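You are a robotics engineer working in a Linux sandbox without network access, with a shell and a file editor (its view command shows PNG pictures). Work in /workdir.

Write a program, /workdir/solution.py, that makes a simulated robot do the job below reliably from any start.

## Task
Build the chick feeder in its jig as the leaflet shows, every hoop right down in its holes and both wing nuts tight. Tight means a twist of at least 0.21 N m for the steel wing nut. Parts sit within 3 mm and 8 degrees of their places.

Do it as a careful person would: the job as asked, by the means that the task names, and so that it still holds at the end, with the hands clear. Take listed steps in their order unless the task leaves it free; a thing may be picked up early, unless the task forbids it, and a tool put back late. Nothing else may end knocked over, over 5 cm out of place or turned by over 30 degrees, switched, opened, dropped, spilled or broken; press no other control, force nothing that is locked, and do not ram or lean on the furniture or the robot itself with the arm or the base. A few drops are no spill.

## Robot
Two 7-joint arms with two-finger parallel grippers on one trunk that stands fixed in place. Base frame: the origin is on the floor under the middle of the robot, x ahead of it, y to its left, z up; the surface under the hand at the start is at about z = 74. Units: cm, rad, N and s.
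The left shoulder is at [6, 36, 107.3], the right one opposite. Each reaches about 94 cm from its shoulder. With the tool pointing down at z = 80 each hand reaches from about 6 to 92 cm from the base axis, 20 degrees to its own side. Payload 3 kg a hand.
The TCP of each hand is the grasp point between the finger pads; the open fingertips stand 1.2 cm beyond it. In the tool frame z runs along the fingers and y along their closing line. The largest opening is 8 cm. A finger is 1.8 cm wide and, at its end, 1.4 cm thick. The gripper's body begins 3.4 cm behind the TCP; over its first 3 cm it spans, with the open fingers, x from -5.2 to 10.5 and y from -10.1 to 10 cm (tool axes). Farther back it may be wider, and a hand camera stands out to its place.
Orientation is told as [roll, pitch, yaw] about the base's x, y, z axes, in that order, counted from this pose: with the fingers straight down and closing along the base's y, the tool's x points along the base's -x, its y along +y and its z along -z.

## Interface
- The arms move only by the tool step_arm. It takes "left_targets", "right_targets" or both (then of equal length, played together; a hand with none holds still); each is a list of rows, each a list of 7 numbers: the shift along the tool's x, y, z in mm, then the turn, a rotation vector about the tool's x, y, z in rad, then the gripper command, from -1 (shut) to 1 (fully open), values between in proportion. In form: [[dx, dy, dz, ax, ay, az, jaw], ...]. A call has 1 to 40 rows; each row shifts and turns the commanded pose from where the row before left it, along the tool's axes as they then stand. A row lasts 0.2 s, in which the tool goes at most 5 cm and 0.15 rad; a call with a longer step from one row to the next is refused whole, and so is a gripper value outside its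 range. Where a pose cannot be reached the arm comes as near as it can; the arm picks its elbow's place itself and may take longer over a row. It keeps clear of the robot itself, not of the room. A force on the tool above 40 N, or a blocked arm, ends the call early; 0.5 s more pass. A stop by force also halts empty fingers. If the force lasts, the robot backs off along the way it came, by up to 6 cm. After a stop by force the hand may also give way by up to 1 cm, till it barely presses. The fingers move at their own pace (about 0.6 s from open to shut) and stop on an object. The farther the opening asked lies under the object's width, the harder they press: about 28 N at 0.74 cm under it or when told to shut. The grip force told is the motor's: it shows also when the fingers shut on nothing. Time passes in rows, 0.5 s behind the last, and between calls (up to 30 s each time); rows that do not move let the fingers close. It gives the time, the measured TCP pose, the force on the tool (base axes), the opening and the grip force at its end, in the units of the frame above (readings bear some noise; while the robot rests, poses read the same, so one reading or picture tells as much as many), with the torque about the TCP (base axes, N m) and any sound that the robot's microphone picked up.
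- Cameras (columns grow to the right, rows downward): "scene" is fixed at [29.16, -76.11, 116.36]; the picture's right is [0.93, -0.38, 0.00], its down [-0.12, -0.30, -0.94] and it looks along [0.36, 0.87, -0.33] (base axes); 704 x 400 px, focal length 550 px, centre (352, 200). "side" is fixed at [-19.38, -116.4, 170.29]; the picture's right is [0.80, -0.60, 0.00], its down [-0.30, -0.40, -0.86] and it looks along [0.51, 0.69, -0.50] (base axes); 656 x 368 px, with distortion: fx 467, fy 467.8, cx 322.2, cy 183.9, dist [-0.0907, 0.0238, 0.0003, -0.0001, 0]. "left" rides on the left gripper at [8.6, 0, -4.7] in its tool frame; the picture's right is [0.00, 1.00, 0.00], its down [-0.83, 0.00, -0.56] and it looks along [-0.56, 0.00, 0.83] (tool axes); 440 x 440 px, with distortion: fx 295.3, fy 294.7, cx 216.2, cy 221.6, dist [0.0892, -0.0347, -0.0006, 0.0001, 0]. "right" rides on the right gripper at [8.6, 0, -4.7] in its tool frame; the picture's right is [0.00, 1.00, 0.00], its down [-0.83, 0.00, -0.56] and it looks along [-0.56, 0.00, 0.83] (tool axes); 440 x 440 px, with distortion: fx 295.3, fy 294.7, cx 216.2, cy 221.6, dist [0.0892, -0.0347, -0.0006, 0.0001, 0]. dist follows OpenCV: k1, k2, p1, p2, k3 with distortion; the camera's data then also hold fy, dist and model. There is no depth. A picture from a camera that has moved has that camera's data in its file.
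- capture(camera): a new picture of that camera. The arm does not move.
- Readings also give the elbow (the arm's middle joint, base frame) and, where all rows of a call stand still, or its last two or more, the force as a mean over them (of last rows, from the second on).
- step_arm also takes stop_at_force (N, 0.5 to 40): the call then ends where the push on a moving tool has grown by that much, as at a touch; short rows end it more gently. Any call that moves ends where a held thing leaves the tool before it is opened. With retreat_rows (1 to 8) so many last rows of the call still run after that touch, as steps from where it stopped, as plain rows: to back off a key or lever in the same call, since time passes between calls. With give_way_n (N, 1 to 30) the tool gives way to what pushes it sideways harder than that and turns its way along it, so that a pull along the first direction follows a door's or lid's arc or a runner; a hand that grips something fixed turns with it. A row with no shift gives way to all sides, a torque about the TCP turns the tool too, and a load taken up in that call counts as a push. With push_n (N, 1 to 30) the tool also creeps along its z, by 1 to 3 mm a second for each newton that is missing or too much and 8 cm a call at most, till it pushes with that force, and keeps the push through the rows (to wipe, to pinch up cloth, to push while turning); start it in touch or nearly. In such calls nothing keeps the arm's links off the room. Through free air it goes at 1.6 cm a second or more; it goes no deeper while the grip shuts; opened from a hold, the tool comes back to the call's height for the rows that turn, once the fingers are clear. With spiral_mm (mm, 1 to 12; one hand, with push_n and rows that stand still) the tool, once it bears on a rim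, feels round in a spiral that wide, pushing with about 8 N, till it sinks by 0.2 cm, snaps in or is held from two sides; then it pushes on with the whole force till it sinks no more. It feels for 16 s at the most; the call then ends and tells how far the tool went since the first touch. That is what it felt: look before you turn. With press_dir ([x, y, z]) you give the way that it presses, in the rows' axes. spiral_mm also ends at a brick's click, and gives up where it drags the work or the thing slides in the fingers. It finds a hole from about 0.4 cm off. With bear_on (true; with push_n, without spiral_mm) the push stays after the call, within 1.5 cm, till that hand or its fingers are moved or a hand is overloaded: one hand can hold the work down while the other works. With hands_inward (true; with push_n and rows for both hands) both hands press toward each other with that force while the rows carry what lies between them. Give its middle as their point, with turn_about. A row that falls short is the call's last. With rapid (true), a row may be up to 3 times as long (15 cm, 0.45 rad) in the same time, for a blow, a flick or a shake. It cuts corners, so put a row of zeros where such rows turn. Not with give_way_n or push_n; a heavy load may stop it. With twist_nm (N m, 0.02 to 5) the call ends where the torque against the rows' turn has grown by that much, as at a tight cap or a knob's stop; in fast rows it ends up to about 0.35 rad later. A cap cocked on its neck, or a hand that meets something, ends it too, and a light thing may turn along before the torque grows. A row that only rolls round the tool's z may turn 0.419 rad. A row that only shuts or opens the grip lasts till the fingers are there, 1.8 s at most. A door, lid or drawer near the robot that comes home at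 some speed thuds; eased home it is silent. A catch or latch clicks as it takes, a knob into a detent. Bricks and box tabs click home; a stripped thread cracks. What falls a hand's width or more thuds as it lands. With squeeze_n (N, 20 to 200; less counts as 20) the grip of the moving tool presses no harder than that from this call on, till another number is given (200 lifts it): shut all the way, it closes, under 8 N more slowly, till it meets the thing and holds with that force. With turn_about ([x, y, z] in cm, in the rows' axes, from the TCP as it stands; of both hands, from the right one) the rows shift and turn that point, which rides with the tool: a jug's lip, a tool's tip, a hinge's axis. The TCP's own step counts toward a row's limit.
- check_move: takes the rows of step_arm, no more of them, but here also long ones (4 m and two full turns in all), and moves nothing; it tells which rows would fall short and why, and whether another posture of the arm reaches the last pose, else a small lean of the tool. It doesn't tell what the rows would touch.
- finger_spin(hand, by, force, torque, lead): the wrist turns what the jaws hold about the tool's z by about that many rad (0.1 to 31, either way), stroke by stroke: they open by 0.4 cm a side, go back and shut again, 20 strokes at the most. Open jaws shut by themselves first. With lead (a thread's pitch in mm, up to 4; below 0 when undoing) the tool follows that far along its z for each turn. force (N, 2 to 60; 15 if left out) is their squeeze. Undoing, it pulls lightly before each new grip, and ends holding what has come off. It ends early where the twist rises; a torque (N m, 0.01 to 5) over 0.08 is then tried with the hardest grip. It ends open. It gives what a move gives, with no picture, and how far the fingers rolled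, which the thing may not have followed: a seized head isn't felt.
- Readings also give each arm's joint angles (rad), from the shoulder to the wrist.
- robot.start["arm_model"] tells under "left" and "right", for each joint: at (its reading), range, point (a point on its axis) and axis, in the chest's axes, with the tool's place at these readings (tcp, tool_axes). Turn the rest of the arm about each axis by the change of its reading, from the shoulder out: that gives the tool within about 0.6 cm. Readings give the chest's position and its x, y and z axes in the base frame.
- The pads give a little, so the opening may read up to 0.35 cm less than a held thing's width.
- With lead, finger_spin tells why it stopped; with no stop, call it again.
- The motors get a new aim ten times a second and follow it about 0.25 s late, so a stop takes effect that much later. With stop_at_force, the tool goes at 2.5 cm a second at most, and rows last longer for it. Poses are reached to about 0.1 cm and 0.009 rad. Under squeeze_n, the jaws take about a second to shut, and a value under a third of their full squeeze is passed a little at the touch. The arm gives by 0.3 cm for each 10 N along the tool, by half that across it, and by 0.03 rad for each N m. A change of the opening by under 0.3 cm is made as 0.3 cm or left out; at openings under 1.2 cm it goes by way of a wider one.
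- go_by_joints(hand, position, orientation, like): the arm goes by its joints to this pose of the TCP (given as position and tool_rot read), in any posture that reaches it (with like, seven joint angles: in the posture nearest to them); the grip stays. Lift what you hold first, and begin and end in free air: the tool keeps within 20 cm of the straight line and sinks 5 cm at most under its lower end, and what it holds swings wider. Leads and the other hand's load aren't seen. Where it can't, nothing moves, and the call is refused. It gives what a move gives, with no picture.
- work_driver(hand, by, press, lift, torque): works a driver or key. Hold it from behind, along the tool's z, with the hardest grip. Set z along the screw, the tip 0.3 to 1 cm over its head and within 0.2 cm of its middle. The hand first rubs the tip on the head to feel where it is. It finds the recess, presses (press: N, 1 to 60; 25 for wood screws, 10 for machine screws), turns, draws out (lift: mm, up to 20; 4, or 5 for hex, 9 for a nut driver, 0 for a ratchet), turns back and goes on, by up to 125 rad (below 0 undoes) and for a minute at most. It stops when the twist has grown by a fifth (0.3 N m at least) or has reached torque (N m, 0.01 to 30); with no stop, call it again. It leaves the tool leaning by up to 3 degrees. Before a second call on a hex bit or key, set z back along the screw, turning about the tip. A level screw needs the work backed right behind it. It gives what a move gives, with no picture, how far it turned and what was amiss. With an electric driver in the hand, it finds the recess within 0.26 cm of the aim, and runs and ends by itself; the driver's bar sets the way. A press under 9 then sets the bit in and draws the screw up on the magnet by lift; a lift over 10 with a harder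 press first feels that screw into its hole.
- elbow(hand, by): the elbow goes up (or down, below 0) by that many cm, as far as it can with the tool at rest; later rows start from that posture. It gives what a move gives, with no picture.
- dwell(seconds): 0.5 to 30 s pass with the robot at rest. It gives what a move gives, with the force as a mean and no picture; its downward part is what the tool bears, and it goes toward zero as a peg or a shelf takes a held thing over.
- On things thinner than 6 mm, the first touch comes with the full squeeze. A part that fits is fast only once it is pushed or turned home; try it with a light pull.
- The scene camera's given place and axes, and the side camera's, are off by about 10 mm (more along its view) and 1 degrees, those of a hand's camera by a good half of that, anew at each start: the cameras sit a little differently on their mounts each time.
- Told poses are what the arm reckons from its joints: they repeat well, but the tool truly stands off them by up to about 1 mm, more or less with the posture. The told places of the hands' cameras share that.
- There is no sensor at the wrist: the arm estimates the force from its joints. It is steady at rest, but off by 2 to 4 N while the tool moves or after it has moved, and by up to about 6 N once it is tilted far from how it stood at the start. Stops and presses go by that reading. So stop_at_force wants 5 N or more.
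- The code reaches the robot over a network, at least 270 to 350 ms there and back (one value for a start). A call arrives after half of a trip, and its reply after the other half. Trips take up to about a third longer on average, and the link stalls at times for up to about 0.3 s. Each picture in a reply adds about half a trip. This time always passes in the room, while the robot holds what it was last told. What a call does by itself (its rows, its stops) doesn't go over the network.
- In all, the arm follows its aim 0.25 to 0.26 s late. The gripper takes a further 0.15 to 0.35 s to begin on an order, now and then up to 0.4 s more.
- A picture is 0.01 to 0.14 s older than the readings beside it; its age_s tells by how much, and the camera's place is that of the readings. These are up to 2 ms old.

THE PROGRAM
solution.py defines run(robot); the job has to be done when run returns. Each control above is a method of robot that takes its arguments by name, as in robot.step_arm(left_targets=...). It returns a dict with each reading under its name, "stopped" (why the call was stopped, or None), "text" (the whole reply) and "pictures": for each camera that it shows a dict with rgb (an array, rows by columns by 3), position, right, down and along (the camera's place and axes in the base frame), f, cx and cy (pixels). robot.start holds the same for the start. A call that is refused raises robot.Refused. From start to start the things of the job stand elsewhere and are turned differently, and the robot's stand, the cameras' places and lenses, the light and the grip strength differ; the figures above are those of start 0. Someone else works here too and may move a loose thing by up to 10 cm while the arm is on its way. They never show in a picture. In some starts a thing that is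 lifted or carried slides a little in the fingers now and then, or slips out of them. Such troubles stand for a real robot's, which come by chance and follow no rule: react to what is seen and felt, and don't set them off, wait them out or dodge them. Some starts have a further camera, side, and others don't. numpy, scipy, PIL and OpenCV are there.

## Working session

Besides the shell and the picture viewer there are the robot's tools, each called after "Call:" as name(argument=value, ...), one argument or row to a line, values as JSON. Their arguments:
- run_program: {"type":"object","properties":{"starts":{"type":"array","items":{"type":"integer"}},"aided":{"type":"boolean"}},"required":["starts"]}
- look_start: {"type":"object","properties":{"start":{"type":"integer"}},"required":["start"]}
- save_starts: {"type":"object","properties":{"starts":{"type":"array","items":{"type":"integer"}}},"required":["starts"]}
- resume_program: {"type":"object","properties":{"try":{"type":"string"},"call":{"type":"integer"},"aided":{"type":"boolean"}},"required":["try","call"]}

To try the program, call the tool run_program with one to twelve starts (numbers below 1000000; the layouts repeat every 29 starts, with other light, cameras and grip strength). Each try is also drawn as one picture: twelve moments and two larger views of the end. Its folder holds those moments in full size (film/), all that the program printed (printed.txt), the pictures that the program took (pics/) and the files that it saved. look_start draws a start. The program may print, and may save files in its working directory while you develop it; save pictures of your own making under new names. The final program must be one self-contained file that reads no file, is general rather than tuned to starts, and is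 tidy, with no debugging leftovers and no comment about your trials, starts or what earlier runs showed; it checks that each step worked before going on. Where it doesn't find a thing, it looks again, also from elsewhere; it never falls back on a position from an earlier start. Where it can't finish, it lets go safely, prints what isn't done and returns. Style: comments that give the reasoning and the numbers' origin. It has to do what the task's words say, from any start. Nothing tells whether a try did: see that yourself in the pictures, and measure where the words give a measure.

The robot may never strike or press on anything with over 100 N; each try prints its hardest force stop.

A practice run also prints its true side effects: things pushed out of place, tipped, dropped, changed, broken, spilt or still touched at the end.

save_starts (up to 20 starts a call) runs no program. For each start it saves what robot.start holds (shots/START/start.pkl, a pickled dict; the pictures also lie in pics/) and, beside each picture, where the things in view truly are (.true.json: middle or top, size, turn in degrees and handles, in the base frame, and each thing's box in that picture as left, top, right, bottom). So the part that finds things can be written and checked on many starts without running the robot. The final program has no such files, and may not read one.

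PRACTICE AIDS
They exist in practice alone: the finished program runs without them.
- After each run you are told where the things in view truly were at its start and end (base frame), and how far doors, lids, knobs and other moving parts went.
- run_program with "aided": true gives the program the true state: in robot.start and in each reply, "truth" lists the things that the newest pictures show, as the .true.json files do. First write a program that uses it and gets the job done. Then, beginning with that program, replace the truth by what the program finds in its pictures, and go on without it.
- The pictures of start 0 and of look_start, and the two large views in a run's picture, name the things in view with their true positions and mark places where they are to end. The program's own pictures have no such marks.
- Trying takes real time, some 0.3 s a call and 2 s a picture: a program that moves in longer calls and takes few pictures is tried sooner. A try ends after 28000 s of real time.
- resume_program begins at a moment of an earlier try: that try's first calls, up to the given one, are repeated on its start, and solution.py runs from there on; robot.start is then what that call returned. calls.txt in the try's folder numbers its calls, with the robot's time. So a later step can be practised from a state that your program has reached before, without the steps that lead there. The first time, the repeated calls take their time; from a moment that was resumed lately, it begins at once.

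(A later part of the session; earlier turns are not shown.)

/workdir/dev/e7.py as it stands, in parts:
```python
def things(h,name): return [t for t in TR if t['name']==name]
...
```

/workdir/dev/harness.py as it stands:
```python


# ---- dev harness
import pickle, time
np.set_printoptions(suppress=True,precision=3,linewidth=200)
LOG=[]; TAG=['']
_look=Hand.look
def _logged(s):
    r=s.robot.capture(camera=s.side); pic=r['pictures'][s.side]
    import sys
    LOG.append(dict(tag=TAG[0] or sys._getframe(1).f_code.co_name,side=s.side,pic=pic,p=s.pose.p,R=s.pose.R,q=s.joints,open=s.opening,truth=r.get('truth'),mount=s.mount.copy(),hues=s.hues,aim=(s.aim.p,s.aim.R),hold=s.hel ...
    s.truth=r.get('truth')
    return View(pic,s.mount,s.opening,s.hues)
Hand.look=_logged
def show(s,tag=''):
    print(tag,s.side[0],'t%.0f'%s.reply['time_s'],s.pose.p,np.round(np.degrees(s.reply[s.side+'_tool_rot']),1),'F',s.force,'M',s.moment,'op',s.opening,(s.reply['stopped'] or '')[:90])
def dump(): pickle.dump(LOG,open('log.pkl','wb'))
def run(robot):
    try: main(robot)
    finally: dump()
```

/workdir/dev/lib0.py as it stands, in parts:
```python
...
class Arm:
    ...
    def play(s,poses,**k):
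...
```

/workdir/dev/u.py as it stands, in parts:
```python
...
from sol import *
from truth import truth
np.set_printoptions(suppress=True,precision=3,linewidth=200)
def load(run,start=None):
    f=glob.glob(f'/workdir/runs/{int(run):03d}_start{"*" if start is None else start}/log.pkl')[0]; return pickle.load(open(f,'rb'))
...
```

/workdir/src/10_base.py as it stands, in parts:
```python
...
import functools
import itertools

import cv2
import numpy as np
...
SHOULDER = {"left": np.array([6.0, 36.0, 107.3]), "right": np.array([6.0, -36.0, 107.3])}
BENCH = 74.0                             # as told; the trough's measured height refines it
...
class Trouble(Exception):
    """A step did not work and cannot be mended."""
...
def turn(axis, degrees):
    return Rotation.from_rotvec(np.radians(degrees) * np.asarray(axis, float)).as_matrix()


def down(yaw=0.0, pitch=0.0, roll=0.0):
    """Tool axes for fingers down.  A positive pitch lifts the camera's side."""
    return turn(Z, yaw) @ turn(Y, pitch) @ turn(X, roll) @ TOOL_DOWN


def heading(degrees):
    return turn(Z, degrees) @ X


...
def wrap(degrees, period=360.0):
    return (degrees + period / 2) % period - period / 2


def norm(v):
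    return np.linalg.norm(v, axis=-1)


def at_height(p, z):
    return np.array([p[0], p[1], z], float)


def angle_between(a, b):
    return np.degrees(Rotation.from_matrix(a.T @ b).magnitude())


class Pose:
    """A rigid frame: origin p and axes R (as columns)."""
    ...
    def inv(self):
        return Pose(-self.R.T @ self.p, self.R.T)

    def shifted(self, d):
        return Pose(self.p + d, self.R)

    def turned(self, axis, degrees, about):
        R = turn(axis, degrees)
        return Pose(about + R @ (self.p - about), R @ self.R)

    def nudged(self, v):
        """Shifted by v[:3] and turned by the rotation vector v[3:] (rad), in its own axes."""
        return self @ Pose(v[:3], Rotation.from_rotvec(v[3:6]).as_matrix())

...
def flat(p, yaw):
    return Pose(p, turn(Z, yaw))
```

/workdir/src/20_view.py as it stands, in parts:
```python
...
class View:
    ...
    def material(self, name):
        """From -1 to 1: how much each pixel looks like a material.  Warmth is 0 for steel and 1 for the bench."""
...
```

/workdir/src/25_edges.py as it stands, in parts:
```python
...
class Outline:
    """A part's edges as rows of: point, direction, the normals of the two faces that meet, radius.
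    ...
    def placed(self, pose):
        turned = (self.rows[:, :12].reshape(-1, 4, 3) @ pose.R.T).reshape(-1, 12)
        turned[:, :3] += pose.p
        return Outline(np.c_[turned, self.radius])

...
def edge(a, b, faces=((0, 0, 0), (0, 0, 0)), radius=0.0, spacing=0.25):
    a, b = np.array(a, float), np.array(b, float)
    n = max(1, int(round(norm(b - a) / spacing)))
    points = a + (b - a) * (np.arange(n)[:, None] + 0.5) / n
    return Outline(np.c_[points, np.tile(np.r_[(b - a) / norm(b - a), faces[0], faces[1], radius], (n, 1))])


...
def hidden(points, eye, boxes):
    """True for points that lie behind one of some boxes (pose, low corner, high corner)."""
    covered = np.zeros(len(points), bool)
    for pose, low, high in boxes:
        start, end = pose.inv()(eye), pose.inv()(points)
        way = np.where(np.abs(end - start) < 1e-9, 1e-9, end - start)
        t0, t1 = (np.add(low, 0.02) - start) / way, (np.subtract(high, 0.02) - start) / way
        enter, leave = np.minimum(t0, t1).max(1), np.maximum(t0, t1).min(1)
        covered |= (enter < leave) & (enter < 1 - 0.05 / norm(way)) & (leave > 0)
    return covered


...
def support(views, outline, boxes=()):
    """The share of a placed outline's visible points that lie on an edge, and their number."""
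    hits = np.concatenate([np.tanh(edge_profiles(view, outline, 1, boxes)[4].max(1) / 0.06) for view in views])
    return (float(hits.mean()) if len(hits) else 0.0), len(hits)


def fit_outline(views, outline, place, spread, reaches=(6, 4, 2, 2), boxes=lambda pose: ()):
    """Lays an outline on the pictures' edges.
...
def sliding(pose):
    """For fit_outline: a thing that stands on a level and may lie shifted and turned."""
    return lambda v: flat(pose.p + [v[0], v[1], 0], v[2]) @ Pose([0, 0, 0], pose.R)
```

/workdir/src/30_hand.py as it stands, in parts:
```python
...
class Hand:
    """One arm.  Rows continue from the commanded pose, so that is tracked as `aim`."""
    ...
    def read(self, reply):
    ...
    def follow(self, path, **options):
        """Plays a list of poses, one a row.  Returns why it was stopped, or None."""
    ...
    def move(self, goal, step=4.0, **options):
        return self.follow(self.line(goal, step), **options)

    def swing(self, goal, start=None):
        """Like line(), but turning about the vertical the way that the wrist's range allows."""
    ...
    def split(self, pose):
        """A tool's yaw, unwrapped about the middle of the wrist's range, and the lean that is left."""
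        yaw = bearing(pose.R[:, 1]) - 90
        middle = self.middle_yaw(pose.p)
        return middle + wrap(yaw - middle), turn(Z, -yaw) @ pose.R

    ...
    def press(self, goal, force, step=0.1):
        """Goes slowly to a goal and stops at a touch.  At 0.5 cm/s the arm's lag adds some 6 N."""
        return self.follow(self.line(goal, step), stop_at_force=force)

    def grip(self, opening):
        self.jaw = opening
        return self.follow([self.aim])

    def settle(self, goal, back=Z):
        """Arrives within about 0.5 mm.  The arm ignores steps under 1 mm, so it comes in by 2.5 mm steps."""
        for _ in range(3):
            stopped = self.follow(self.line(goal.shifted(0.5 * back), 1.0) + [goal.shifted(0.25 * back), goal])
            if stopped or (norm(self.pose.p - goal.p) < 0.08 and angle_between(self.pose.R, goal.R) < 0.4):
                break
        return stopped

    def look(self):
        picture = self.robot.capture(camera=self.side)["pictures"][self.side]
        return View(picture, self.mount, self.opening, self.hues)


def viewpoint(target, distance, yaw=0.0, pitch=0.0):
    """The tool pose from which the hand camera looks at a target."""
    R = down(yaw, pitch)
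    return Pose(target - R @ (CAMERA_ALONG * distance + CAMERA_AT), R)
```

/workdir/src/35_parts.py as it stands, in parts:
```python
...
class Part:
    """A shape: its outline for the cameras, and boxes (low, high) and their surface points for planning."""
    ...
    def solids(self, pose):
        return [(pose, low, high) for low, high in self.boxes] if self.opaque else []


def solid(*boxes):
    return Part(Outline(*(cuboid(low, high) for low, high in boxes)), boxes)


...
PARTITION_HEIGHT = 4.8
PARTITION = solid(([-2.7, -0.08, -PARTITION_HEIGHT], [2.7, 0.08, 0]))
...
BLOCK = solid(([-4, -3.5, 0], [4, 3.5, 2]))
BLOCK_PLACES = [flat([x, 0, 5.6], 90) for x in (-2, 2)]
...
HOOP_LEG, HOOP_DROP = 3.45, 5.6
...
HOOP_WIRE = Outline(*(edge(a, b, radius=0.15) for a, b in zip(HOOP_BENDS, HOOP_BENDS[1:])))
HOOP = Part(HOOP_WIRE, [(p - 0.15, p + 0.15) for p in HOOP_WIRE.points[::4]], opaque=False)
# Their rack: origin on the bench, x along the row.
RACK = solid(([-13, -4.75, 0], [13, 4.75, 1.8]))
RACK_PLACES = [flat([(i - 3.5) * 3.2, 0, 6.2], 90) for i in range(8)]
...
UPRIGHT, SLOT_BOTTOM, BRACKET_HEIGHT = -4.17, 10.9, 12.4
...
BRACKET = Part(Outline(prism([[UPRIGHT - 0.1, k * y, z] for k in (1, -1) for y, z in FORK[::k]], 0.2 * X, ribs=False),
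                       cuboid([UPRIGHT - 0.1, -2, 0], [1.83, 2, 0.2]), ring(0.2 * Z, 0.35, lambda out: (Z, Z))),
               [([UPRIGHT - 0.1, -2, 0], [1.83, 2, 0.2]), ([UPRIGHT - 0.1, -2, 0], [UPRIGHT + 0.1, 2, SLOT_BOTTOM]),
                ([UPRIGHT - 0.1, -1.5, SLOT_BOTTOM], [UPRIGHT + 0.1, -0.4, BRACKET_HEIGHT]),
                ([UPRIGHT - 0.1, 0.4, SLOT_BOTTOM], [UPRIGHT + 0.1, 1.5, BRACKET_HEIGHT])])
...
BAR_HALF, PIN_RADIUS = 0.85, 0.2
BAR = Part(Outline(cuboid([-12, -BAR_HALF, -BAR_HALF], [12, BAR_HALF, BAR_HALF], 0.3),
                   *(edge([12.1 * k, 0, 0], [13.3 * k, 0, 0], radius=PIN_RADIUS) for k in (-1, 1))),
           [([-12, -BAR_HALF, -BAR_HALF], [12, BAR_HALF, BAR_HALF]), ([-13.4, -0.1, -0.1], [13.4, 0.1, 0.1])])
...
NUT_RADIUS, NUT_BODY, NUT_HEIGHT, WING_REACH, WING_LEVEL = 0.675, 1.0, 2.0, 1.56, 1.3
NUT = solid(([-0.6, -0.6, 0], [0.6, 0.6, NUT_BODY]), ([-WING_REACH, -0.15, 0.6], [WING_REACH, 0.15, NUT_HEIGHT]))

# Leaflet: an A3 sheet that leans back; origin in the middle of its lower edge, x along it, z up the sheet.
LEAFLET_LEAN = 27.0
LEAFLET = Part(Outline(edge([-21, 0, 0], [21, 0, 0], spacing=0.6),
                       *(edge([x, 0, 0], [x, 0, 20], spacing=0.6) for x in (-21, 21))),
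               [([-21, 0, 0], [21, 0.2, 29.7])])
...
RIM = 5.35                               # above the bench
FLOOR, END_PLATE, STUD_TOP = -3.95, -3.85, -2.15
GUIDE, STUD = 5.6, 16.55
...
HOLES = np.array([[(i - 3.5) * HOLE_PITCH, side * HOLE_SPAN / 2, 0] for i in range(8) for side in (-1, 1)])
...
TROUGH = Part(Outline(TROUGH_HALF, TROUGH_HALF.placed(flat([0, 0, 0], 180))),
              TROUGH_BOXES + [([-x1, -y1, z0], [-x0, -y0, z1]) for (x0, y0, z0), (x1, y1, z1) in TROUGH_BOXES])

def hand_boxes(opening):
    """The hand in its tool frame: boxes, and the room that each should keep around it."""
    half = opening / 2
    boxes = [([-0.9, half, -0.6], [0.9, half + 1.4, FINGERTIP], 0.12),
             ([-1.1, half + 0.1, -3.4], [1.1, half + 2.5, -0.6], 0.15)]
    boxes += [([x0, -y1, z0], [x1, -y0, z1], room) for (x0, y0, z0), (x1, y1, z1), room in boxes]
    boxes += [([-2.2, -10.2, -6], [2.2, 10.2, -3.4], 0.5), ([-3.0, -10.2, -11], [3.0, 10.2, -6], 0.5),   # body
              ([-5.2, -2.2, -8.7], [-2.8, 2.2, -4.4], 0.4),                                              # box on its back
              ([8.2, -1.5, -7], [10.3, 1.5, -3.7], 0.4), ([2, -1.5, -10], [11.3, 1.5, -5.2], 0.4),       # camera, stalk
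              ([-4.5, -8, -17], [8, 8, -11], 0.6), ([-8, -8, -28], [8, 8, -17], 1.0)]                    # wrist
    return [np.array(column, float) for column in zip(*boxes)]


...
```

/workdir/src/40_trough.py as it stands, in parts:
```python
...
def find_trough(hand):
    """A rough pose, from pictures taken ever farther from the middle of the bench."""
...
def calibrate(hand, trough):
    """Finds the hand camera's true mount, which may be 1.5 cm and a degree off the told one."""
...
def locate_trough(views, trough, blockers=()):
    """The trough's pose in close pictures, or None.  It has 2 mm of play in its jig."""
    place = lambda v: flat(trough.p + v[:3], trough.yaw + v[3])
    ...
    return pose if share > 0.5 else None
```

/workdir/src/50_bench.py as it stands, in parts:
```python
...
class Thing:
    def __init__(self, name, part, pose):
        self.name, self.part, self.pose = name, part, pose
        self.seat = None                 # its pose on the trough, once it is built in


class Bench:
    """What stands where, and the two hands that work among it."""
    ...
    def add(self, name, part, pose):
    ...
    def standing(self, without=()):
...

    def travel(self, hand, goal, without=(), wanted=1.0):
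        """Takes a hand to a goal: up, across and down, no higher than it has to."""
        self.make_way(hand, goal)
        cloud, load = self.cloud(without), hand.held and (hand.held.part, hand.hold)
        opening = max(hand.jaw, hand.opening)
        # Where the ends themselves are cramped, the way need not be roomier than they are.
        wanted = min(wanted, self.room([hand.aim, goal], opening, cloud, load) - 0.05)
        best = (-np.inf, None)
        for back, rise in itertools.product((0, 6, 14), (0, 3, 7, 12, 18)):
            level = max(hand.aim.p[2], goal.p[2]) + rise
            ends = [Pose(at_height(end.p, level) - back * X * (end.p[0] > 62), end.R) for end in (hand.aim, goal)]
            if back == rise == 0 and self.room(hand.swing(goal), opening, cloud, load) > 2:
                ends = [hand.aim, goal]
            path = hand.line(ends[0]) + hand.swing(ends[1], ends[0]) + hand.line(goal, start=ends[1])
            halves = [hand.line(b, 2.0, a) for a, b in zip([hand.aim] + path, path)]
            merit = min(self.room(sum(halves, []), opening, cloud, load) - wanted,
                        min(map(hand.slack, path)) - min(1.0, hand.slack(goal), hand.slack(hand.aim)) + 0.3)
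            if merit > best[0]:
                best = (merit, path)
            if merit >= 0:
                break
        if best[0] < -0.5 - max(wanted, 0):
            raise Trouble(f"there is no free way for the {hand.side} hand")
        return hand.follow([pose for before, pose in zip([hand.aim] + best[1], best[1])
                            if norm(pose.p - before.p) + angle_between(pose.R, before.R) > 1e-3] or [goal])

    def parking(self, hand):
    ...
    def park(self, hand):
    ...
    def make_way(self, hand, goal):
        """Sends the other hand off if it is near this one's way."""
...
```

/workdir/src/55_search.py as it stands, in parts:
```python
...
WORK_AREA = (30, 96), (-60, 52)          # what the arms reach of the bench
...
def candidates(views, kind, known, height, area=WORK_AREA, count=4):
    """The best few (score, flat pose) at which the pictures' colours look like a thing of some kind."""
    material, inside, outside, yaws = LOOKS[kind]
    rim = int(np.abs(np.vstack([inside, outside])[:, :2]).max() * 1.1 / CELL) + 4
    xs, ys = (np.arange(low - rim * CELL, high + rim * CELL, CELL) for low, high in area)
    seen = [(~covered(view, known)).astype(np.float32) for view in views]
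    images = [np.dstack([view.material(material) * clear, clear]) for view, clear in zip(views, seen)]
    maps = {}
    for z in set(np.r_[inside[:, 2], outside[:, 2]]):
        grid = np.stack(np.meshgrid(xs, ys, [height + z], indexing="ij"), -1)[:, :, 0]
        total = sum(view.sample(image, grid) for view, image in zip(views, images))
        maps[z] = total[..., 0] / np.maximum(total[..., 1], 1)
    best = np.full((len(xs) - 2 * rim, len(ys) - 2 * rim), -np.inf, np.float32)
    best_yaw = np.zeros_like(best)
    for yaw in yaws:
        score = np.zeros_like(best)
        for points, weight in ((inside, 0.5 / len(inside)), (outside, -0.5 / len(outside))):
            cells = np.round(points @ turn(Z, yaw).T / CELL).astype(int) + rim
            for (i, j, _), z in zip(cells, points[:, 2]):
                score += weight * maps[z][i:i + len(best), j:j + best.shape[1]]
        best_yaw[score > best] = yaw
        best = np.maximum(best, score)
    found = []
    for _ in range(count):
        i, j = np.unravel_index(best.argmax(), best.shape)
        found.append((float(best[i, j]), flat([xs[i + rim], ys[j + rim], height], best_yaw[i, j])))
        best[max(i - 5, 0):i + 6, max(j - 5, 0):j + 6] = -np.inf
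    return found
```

```bash
cd /workdir && python3 - <<'E'
s=open('src/55_search.py').read()
s=s.replace('''        maps[z] = total[..., 0] / np.maximum(total[..., 1], 1)
''','''        # What no picture shows counts as rather not of that material.
        maps[z] = (total[..., 0] - 0.4 * np.maximum(1 - total[..., 1], 0)) / np.maximum(total[..., 1], 1)
''')
s+='''
def best_fit(views, outline, guesses, solids, blockers):
    """Of several rough poses (score, pose), the one that fits colours and edges best: (merit, pose)."""
    fits = []
    for score, guess in guesses:
        pose, share = fit_outline(views, outline, sliding(guess), np.array([0.5, 0.5, 4]), (7, 4, 2),
                                  lambda pose: solids(pose) + blockers)
        fits.append((min(score, 0.8) + share - 1 if score > 0.2 else -1, pose))
    return max(fits, key=lambda fit: fit[0])


def identify(bench, views, kind, area=WORK_AREA):
    """Adds to the bench the thing of some kind that shows best beside the known ones; returns it or None."""
    known, blockers = bench.standing(), bench.blockers()
    part, guesses = PARTS[kind], candidates(views, kind, known, bench.height, area, 3)
    outline = part.outline
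    if kind == "nut":                    # too small for more than its place from afar
        return bench.add(kind, NUT_SPOT, guesses[0][1]) if guesses[0][0] > 0.35 else None
    if kind == "leaflet":
        guesses = [(score, pose @ Pose([0, 0, 0], turn(X, -LEAFLET_LEAN))) for score, pose in guesses]
    elif kind == "bar":
        guesses = [(score, pose.shifted(BAR_HALF * Z)) for score, pose in guesses]
    elif kind == "block":                # nearly square, so its colours leave a quarter turn open
        guesses += [(score, pose.turned(Z, 90, pose.p)) for score, pose in guesses]
    merit, pose = best_fit(views, outline, guesses, part.solids, blockers)
    if merit < -0.1:
        return None
    thing = bench.add(kind, part, pose)
    if kind in STOCK:
        take_stock(bench, views, thing)
    return thing


def take_stock(bench, views, holder):
    """Adds the hoops that stand in a rack, or the partitions in a block."""
    kind, places = STOCK[holder.name]
    part = PARTS[kind]
    for place in places:
        blockers = bench.blockers()
        pose, share = fit_outline(views, part.outline, sliding(holder.pose @ place), np.array([0.1, 0.1, 0.5]), (4, 2),
                                  lambda pose: part.solids(pose) + blockers)
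        if share > 0.45:
            bench.add(kind, part, pose).holder = holder


def overview(bench, hand, spots, distance=38):
    """Pictures of the bench around some spots (x, y, pitch), from high above all that stands on it."""
    views = []
    for x, y, pitch in spots:
        pose = viewpoint(np.array([x, y, bench.height]), distance, 0, pitch)
        while hand.slack(pose) < 1.5 and pose.p[0] > 30:
            pose = pose.shifted(-2 * X)
        hand.jaw = 8.0
        bench.travel(hand, pose)
        views.append(hand.look())
    return views


def survey(bench, wanted):
    """Looks over the whole bench for things of some kinds; a second time, nearer, for any still missing."""
    missing, views = list(wanted), []
    for distance, spots in ((38, ((48, 8, 22), (48, 33, 22), (74, 30, 26), (74, 6, 28), (76, 4, 4))),
                            (30, ((42, 2, 22), (42, 24, 22), (50, 46, 22), (66, 46, 22), (62, 26, 34),
                                  (80, 36, 22), (80, 18, 22), (78, 2, 26)))):
        for hand in bench.hands:
            views += overview(bench, hand, [(x, y * hand.sign, pitch) for x, y, pitch in spots], distance)
        # Large things first: what they hide is then left out of the search for the small ones.
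        missing = [kind for kind in missing if identify(bench, views, kind) is None]
        if not missing:
            break
    return missing


def find_again(bench, thing):
    """Forgets where a thing was and looks for it: near there, else everywhere."""
    thing = thing.holder or thing
    bench.things = [t for t in bench.things if thing not in (t, t.holder)]
    x, y = thing.pose.p[:2]
    hand = bench.left if y > 0 else bench.right
    views = overview(bench, hand, [(min(x, 78), y - 7, 26), (min(x, 78), y + 7, 10)], 34)
    if not identify(bench, views, thing.name, ((x - 14, x + 14), (y - 14, y + 14))) and survey(bench, [thing.name]):
        raise Trouble(f"the {thing.name} is not to be found")

'''
open('src/55_search.py','w').write(s)
s=open('src/35_parts.py').read()
s=s.replace('''def hand_boxes''','''PARTS = {"partition": PARTITION, "block": BLOCK, "hoop": HOOP, "rack": RACK, "bracket": BRACKET,
         "nut": NUT, "bar": BAR, "leaflet": LEAFLET}
STOCK = {"block": ("partition", BLOCK_PLACES), "rack": ("hoop", RACK_PLACES)}


def hand_boxes''')
s=s.replace('''
# Leaflet: an A3''','''NUT_SPOT = solid(([-1.7, -1.7, 0], [1.7, 1.7, NUT_HEIGHT]))   # a nut that has not been seen closely yet

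# Leaflet: an A3''')
s=s.replace('''HOOP = Part(HOOP_WIRE, [(p - 0.15, p + 0.15) for p in HOOP_WIRE.points[::4]], opaque=False)''','''HOOP_TIPS = Outline(*(edge([3.59 * k, -0.06, -HOOP_DROP], [3.59 * k, 0.06, -HOOP_DROP], (k * X, k * X), spacing=0.02)
                      for k in (-1, 1)))
HOOP = Part(Outline(HOOP_WIRE, HOOP_TIPS), [(p - 0.13, p + 0.13) for p in HOOP_WIRE.points[::3]], opaque=False)''')
open('src/35_parts.py','w').write(s)
s=open('src/50_bench.py').read()
s=s.replace("        self.seat = None ","        self.holder = None               # the rack or block that it stands in\n        self.seat = None ")
open('src/50_bench.py','w').write(s)
s=open('src/25_edges.py').read()
s=s.replace("& (leave > 0)","& (enter > 0)")
open('src/25_edges.py','w').write(s)
E
cat > src/60_handle.py <<'E'

# ------------------------------------------------- picking up and putting in

PAD = np.array([0, 0, 0.3])              # the middle of the pads, in the tool frame


class Mishap(Exception):
    """A step went wrong in a way that another try may mend."""


def grips(points, yaws, pitches, cost=lambda point: 0.0):
    """Pairs (cost, hold): the part's pose in the tool frame with the pads on one of its points."""
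    found = []
    for point, yaw, pitch in itertools.product(points, yaws, pitches):
        R = down(yaw, pitch)
        found.append((abs(pitch) / 8 + cost(point), Pose(point - R @ PAD, R).inv()))
    return found


@dataclass
class Handling:
    grips: list
    opening: float                       # of the jaws as they come and go
    width: float                         # between the pads, which give by up to 0.35 cm
    lift: float                          # that frees it from where it stood
    entry: float                         # height over its seat at which it first meets the trough
    watched: bool = False                # seen edge-on by its own hand, so the other one has to look too
    lead: tuple = (0, 0, 1.0)            # from where it comes to the entry, in its own axes


HANDLING = {
    "partition": Handling(grips([np.array([0, 0, -0.9])], (0, 180), (0, 8, -8, 16, -16)),
                          1.8, 0.16, 2.0, -FLOOR, True),
    # A hoop is taken at a bend: on its straight top it would swing between the pads.
    "hoop": Handling(grips([np.array([x, 0, -0.4]) for x in (-1.4, 1.4)], (0, 180), (0, 8, -8, 16, -16, 24, -24)),
                     1.4, 0.3, 2.0, 1.38, True),
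    # The upright passes the trough's end wall by only 1 mm, so it comes down further out.
    "bracket": Handling(grips([np.array([UPRIGHT, 0, SLOT_BOTTOM - 1])], (90, -90), (0, 10, -10, 20, -20)),
                        4.0, 0.2, 2.0, STUD_TOP - END_PLATE, lead=(0.6, 0, 3.0)),
    # Off its middle, toward the camera's side, the bar's near end stays in the picture.
    "bar": Handling([grip for yaw, k in ((0, -1), (180, 1)) for grip in
                     grips([np.array([k * x, 0, 0.45]) for x in (4.5, 6, 7.5, 9)], [yaw], (0, 8, -8), lambda p: abs(p[0]) / 3)],
                    3.0, 1.7, 2.0, BRACKET_HEIGHT - SLOT_BOTTOM + 0.65),
}


def want(value, enough, weight=1.0):
    """A cost that is nothing where a margin is enough and rises ever faster below."""
    return weight * max(enough - value, 0) ** 2


def plan(bench, things, seats):
    """The easiest (hand, thing, hold, seat) that takes one of some things to one of some seats on the trough."""
    handling, options = HANDLING[things[0].name], []
    for hand, thing, (cost, hold), seat in itertools.product(bench.hands, things, handling.grips, seats):
        ends = thing.pose @ hold.inv(), hand.trough @ seat @ hold.inv()
        slack = min(hand.slack(end.shifted(rise * Z)) for end in ends for rise in (0, 7))
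        if slack > 0.7:
            # With its camera toward the robot, a hand turns least.
            cost += want(slack, 4, 0.5) + sum(abs(wrap(hand.split(end)[0])) for end in ends) / 150
            options.append((cost + norm(ends[0].p - SHOULDER[hand.side]) / 100, hand, thing, hold, seat, ends))
    best, cloud = (np.inf,), bench.cloud()
    for cost, hand, thing, hold, seat, ends in sorted(options, key=lambda option: option[0]):
        if cost >= best[0]:
            break
        room = bench.room([end.shifted(rise * Z) for end in ends for rise in (0, 2, 5)], handling.opening, cloud)
        if room > 0 and cost + want(room, 1, 3) < best[0]:
            best = (cost + want(room, 1, 3), hand, thing, hold, seat)
    if len(best) == 1:
        raise Trouble(f"no hand can get at the {things[0].name}")
    return best[1:]


def resight(bench, thing, views):
    """Corrects a standing thing's pose from close pictures; the last one must still show it."""
    blockers = bench.blockers([thing])
    boxes = lambda pose: thing.part.solids(pose) + blockers
    # Hoops and partitions lean a little in their holders.
    lean = 2.0 if thing.holder else 0.01
    place = lambda v: sliding(thing.pose)(v).nudged([0, 0, 0, np.radians(v[3]), 0, 0])
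    pose, _ = fit_outline(views, thing.part.outline, place, np.array([0.3, 0.3, 2, lean]), (9, 5, 3, 2), boxes)
    share, count = support(views[-1:], thing.part.outline.placed(pose), boxes(pose))
    note(f"resight {thing.name} {share:.2f} {count} moved {np.round(pose.p - thing.pose.p, 2)} {angle_between(pose.R, thing.pose.R):.1f}")
    if share < 0.5 or count < 12:
        raise Mishap(f"the {thing.name} is not where it was")
    thing.pose = pose


def holding(hand, width):
    return max(width - 0.4, 0.04) < hand.opening < width + 0.25


def pick(bench, hand, thing, hold):
    """Looks at a thing once more, takes it and lifts it clear."""
    handling, views = HANDLING[thing.name], []
    hand.jaw = handling.opening
    top = thing.pose(thing.part.cloud)[:, 2].max()
    tool = thing.pose @ hold.inv()
    above = tool.shifted((top + 3.5 - tool.p[2]) * Z)
    # A picture from the side gives what one along the jaws' plane cannot.
    cloud = bench.cloud()
    sides = [above.shifted(3 * Z + k * 6 * above.R[:, 1]) for k in (-1, 1)] + [above.shifted(5 * Z)]
    aside = max(sides, key=lambda pose: min(hand.slack(pose), bench.room([pose], hand.jaw, cloud), 1.5))
    for pose in (aside, above):
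        bench.travel(hand, pose)
        views.append(hand.look())
    resight(bench, thing, views)
    tool = level_with(thing.pose, tool @ hold) @ hold.inv()
    if (hand.move(tool.shifted((above.p[2] - tool.p[2]) * Z)) or hand.move(tool.shifted(0.5 * Z), 0.5, stop_at_force=10)
            or hand.settle(tool)):
        hand.move(above)
        raise Mishap(f"the hand met something on its way to the {thing.name}")
    try:
        resight(bench, thing, views + [hand.look()])
        hand.grip(0)
        if not holding(hand, handling.width):
            raise Mishap(f"the jaws did not shut on the {thing.name}")
    except Mishap:
        hand.grip(handling.opening)
        hand.move(above)
        raise
    # The pads centre and square it; along them it stays where it stood.
    off = hand.pose.inv()(thing.pose(hold.inv()(PAD))) - PAD
    hand.held, hand.hold = thing, hold.shifted(off * [1, 0, 1])
    hand.move(hand.aim.shifted(handling.lift * Z), 0.4)


def level_with(pose, like):
    """A pose's place and heading, but upright like another."""
    return Pose(pose.p, turn(Z, wrap(pose.yaw - like.yaw)) @ like.R)


def watch_from(bench, hand, target):
    """Brings the other hand to where it sees what this one holds from the side."""
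    other, cloud = bench.other(hand), bench.cloud()
    poses = [viewpoint(target, distance, -other.sign * yaw, pitch) for distance in (24, 28)
             for yaw, pitch in ((52, -26), (40, -24), (62, -20), (45, -14))]
    pose = next((pose for pose in poses if other.slack(pose) > 2 and bench.room([pose], 8, cloud) > 1), None)
    if pose is not None and norm(pose.p - other.aim.p) > 2:
        other.jaw = 8.0
        bench.travel(other, pose, polite=False)
    return other if pose is not None else None


def follow_trough(bench, hand, view, blockers):
    """Corrects this arm's idea of the trough, and of all that is built into it."""
    trough = locate_trough([view], hand.trough, blockers)
    if trough is not None:
        note(f"trough {hand.side} {np.round(trough.p - hand.trough.p, 2)} {trough.yaw - hand.trough.yaw:.2f}")
        hand.trough = trough
    for thing in bench.things:
        if thing.seat is not None:
            thing.pose = hand.trough @ thing.seat


def measure_hold(bench, hand, watcher):
    """Finds from pictures how the held thing now sits in the jaws, and where the trough is."""
    part, views = hand.held.part, [hand.look()]
    own = [(hand.pose, low, high) for low, high, _ in zip(*hand_boxes(hand.opening))]
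    around = bench.blockers([bench.trough]) + own + part.solids(hand.pose @ hand.hold)
    if watcher:
        views.append(watcher.look())
        follow_trough(bench, watcher, views[1], around)
    follow_trough(bench, hand, views[0], around)
    if watcher:
        # Both see the same trough, which takes out the difference between the two arms' reckoning.
        views[1].cam = hand.trough @ watcher.trough.inv() @ views[1].cam
    blockers = bench.blockers() + own
    boxes = lambda pose: part.solids(pose) + blockers

    def slid(hold, x, y, z, roll, pitch, yaw):
        R = Rotation.from_rotvec([roll, pitch, yaw], degrees=True).as_matrix()
        return Pose(PAD + [x, y, z] - R @ PAD, R) @ hold

    def fit(hold):
        pose, share = fit_outline(views, part.outline, lambda v: hand.pose @ slid(hold, *v),
                                  np.array([0.3, 0.02, 0.3, 0.5, 3, 0.3]), (8, 5, 3, 2, 1.5), boxes)
        return min(support([view], part.outline.placed(pose), boxes(pose))[0] for view in views), hand.pose.inv() @ pose

    share, hold = fit(hand.hold)
    change = hand.hold.inv() @ hold
    note(f"hold {hand.held.name} {share:.2f} {np.round(change.p, 2)} {np.round(Rotation.from_matrix(change.R).as_rotvec(degrees=True), 1)}")
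    if share < 0.4:
        raise Mishap(f"the {hand.held.name} does not show in the jaws")
    hand.hold = hold


def insert(bench, hand, seat):
    """Puts the held thing into its seat on the trough, lets go and leaves upward."""
    thing, handling = hand.held, HANDLING[hand.held.name]
    tool = lambda rise, aside=np.zeros(3): hand.trough @ seat.shifted(rise * Z + aside) @ hand.hold.inv()
    hover, lead = handling.entry + 0.4, seat.R @ handling.lead
    bench.travel(hand, tool(hover, lead))
    watcher = watch_from(bench, hand, hand.trough(seat.p) - 1.5 * Z) if handling.watched else None
    hand.move(tool(hover + 0.5, lead * [1, 1, 0]))
    # The first tries go by the pictures alone; later ones feel around, in steps of the holes' play.
    for aside in [np.zeros(3)] * 2 + [0.09 * heading(60 * i) for i in range(6)] + [0.18 * heading(45 * i) for i in range(8)]:
        for _ in range(3):
            before = tool(hover)
            measure_hold(bench, hand, watcher)
            hand.settle(tool(hover, aside))
            if norm(tool(hover).p - before.p) < 0.4:
                break
        stopped = hand.press(tool(handling.entry - 0.45, aside), 6)
        left = hand.pose.p[2] - tool(0).p[2]
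        note(f"probe {aside} {bool(stopped)} {handling.entry - left:.2f} F {hand.force}")
        if left < handling.entry - 0.2:
            stopped = hand.press(tool(-0.35), 8, 0.15)
            left = hand.pose.p[2] - tool(0).p[2]
            note(f"home {bool(stopped)} {left:.2f} F {hand.force}")
            if left < 0.15:
                measure_hold(bench, hand, watcher)
                off = (hand.trough @ seat).inv() @ hand.pose @ hand.hold
                gap = norm(off(thing.part.cloud) - thing.part.cloud).max()
                note(f"gap {gap:.2f} {np.round(off.p, 2)}")
                if gap < 0.3:
                    break
        hand.move(hand.aim.shifted((tool(hover + 0.3).p[2] - hand.aim.p[2]) * Z), 0.4)
    else:
        raise Trouble(f"the {thing.name} would not go into its place")
    hand.grip(handling.opening)
    hand.held, thing.holder, thing.seat, thing.pose = None, None, seat, hand.trough @ seat
    hand.move(hand.aim.shifted((thing.pose(thing.part.cloud)[:, 2].max() + 3 - hand.aim.p[2]) * Z), 0.6)


def either_way(pose):
    return [pose, pose.turned(Z, 180, pose.p)]


def build_in(bench, kind, places):
    """Fills places on the trough, each a list of equally good seats, with things of one kind."""
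    for seats in places:
        for _ in range(6):
            loose = [t for t in bench.things if t.name == kind and t.seat is None]
            if not loose:
                raise Trouble(f"there is no {kind} left to be seen")
            # Left to right on the bench as on the trough, so each arm works on its own side.
            loose.sort(key=lambda t: -t.pose.p[1])
            hand, thing, hold, seat = plan(bench, loose[:1] if kind == "hoop" else loose, seats)
            note(f"plan {kind} {hand.side} {np.round(thing.pose.p, 1)} pitch {angle_between((thing.pose @ hold.inv()).R, down(hand.split(thing.pose @ hold.inv())[0])):.0f} yaw {hand.split(thing.pose @ hold.inv())[0]:.0f}")
            try:
                pick(bench, hand, thing, hold)
                insert(bench, hand, seat)
                break
            except Mishap as mishap:
                print(f"trying again: {mishap}")
                if hand.held:
                    raise Trouble(str(mishap))
                find_again(bench, thing)
        else:
            raise Trouble(f"a {kind} could not be put in")

E
cat > src/90_run.py <<'E'

# ------------------------------------------------------------------- the job

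def prepare(bench):
    """Calibrates both cameras and finds every part."""
    trough = None
    for hand in bench.hands:
        hand.move(Pose(at_height(hand.aim.p, max(hand.aim.p[2], BENCH + 26)), hand.aim.R))
    for hand in (bench.right, bench.left):
        other = bench.other(hand)
        other.follow(other.swing(bench.parking(other)))
        calibrate(hand, trough or find_trough(hand))
        trough = hand.trough
    bench.height = (bench.left.trough.p[2] + bench.right.trough.p[2]) / 2 - RIM
    bench.trough = bench.add("trough", TROUGH, trough)
    bench.trough.seat = Pose([0, 0, 0])
    return survey(bench, ["leaflet", "rack", "block", "bar", "bracket", "bracket", "nut", "nut"])


PARTITION_SEATS = [either_way(flat([x, 0, FLOOR + PARTITION_HEIGHT], 90)) for x in (GUIDE, -GUIDE)]
HOOP_SEATS = [either_way(flat([x, 0, HOOP_DROP - HANDLING["hoop"].entry], 90)) for x in HOLES[::-2, 0]]
BRACKET_SEATS = [[flat([STUD, 0, END_PLATE], 0)], [flat([-STUD, 0, END_PLATE], 180)]]
BAR_SEATS = [either_way(flat([0, 0, END_PLATE + SLOT_BOTTOM + PIN_RADIUS], 0))]
E
python3 - <<'E'
s=open('/workdir/src/50_bench.py').read()
s=s.replace('def travel(self, hand, goal, without=(), wanted=1.0):','def travel(self, hand, goal, polite=True):').replace('        self.make_way(hand, goal)\n','        if polite:\n            self.make_way(hand, goal)\n').replace('self.cloud(without), hand.held','self.cloud(), hand.held').replace('wanted = min(wanted, self','wanted = min(1.0, self')
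open('/workdir/src/50_bench.py','w').write(s)
s=open('/workdir/src/10_base.py').read()
s=s.replace('import itertools\n','import itertools\nfrom dataclasses import dataclass\n')
open('/workdir/src/10_base.py','w').write(s)
s=open('/workdir/dev/harness.py').read()
s+='''
NOTES=[]; NOW=[0]
_read=Hand.read
def _rd(s,reply):
    _read(s,reply); NOW[0]=reply['time_s']
    if reply.get('stopped') and 'changed by as much' not in reply['stopped']: note('STOP '+reply['stopped'][:160])
Hand.read=_rd
def note(t): NOTES.append('%4.0f #%d %s'%(NOW[0],len(LOG)-1,t))
_dump=dump
def dump():
    _dump(); open('notes.txt','w').write('\\n'.join(NOTES)+'\\n')
'''
open('/workdir/dev/harness.py','w').write(s)
s=open('/workdir/dev/u.py').read()
s=s.replace('from truth import truth\n','from truth import truth\nimport sol; sol.note=lambda t:print(t)\n')
open('/workdir/dev/u.py','w').write(s)
E
cat > dev/e10.py <<'E'
def main(robot):
    B=Bench(robot); print('missing',prepare(B))
    for t in B.things: note(f'{t.name} {t.pose.p} {t.pose.yaw:.1f}')
    try:
        build_in(B,'partition',PARTITION_SEATS); build_in(B,'hoop',HOOP_SEATS); build_in(B,'bracket',BRACKET_SEATS); build_in(B,'bar',BAR_SEATS)
    except Trouble as e: print('TROUBLE',e)
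    for h in B.hands: B.park(h)
E
dev/build.sh e10
```

```text
(no output)
```

Call:
run_program(
  starts=[5,12],
  aided=true,
)

```text
start 5: the program ran to its end; ended at 333 s after 174 calls; force stops 0; side effects: feeder wall1 is still touched; picture: runs/014_start5/film.png
truly, at the start (base frame, cm): trough partition middle [56.9, 28.3, 77.2], turned -123.0 degrees; trough partition middle [54.7, 24.9, 77.2], turned -123.0 degrees; wire hoop middle [75.7, 20.4, 77.5], turned -95.0 degrees; wire hoop middle [75.4, 17.2, 77.5], turned -95.0 degrees; wire hoop middle [75.2, 14.0, 77.5], turned -95.0 degrees; wire hoop middle [74.9, 10.8, 77.5], turned -95.0 degrees; wire hoop middle [74.6, 7.6, 77.5], turned -95.0 degrees; wire hoop middle [74.4, 4.5, 77.5], turned -95.0 degrees; wire hoop middle [74.1, 1.2, 77.5], turned -95.0 degrees; wire hoop middle [73.9, -1.9, 77.5], turned -95.0 degrees; fork bracket middle [45.0, -21.7, 80.2], turned -158.0 degrees; fork bracket middle [52.6, -46.6, 80.2], turned -77.0 degrees; red spinner bar middle [78.2, -24.4, 74.8], turned -90.0 degrees; steel wing nut middle [71.5, -22.7, 74.7], turned -70.0 degrees; steel wing nut middle [72.8, -16.4, 74.7], turned -134.0 degrees; partition block middle [55.8, 26.6, 75.0], turned -123.0 degrees
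truly, at the end (base frame, cm): trough partition middle [57.0, 28.3, 77.2], turned -125.0 degrees; trough partition middle [40.0, 41.9, 101.9], turned -90.0 degrees; wire hoop middle [75.7, 20.4, 77.5], turned -95.0 degrees; wire hoop middle [75.4, 17.2, 77.5], turned -95.0 degrees; wire hoop middle [75.2, 14.0, 77.5], turned -95.0 degrees; wire hoop middle [74.9, 10.8, 77.5], turned -95.0 degrees; wire hoop middle [74.6, 7.6, 77.5], turned -95.0 degrees; wire hoop middle [74.4, 4.5, 77.5], turned -95.0 degrees; wire hoop middle [74.1, 1.2, 77.5], turned -95.0 degrees; wire hoop middle [73.9, -1.9, 77.5], turned -95.0 degrees; fork bracket middle [45.0, -21.7, 80.2], turned -158.0 degrees; fork bracket middle [52.6, -46.6, 80.2], turned -77.0 degrees; red spinner bar middle [78.2, -24.4, 74.8], turned -90.0 degrees; steel wing nut middle [71.5, -22.7, 74.7], turned -70.0 degrees; steel wing nut middle [72.8, -16.4, 74.7], turned -134.0 degrees; partition block middle [55.9, 26.6, 75.0], turned -125.0 degrees
missing []
TROUBLE the partition would not go into its place

start 12: the program ran to its end; ended at 341 s after 169 calls; force stops 0; side effects: feeder wall1 is still touched; picture: runs/014_start12/film.png
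truly, at the start (base frame, cm): trough partition middle [57.1, 25.6, 77.2], turned -126.0 degrees; trough partition middle [54.7, 22.4, 77.2], turned -126.0 degrees; wire hoop middle [72.1, 21.0, 77.5], turned -79.0 degrees; wire hoop middle [72.7, 17.8, 77.5], turned -79.0 degrees; wire hoop middle [73.3, 14.6, 77.5], turned -79.0 degrees; wire hoop middle [73.8, 11.5, 77.5], turned -79.0 degrees; wire hoop middle [74.4, 8.3, 77.5], turned -79.0 degrees; wire hoop middle [75.0, 5.3, 77.5], turned -79.0 degrees; wire hoop middle [75.6, 2.0, 77.5], turned -79.0 degrees; wire hoop middle [76.2, -1.0, 77.5], turned -79.0 degrees; fork bracket middle [48.7, -18.2, 80.2], turned 134.0 degrees; fork bracket middle [54.5, -35.4, 80.2], turned -39.0 degrees; red spinner bar middle [79.3, -19.3, 74.8], turned -99.0 degrees; steel wing nut middle [68.2, -19.3, 74.7], turned -102.0 degrees; steel wing nut middle [72.8, -17.5, 74.7], turned -98.0 degrees; partition block middle [55.9, 24.0, 75.0], turned -126.0 degrees
truly, at the end (base frame, cm): trough partition middle [57.1, 25.5, 77.2], turned -127.0 degrees; trough partition middle [40.0, 42.1, 102.0], turned -90.0 degrees; wire hoop middle [72.1, 21.0, 77.5], turned -79.0 degrees; wire hoop middle [72.7, 17.8, 77.5], turned -79.0 degrees; wire hoop middle [73.3, 14.6, 77.5], turned -79.0 degrees; wire hoop middle [73.8, 11.5, 77.5], turned -79.0 degrees; wire hoop middle [74.4, 8.3, 77.5], turned -79.0 degrees; wire hoop middle [75.0, 5.3, 77.5], turned -79.0 degrees; wire hoop middle [75.6, 2.0, 77.5], turned -79.0 degrees; wire hoop middle [76.2, -1.0, 77.5], turned -79.0 degrees; fork bracket middle [48.7, -18.2, 80.2], turned 134.0 degrees; fork bracket middle [54.5, -35.4, 80.2], turned -39.0 degrees; red spinner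 bar middle [79.3, -19.3, 74.8], turned -99.0 degrees; steel wing nut middle [68.2, -19.3, 74.7], turned -102.0 degrees; steel wing nut middle [72.8, -17.5, 74.7], turned -98.0 degrees; partition block middle [55.9, 23.9, 75.0], turned -127.0 degrees
missing []
TROUBLE the partition would not go into its place
```

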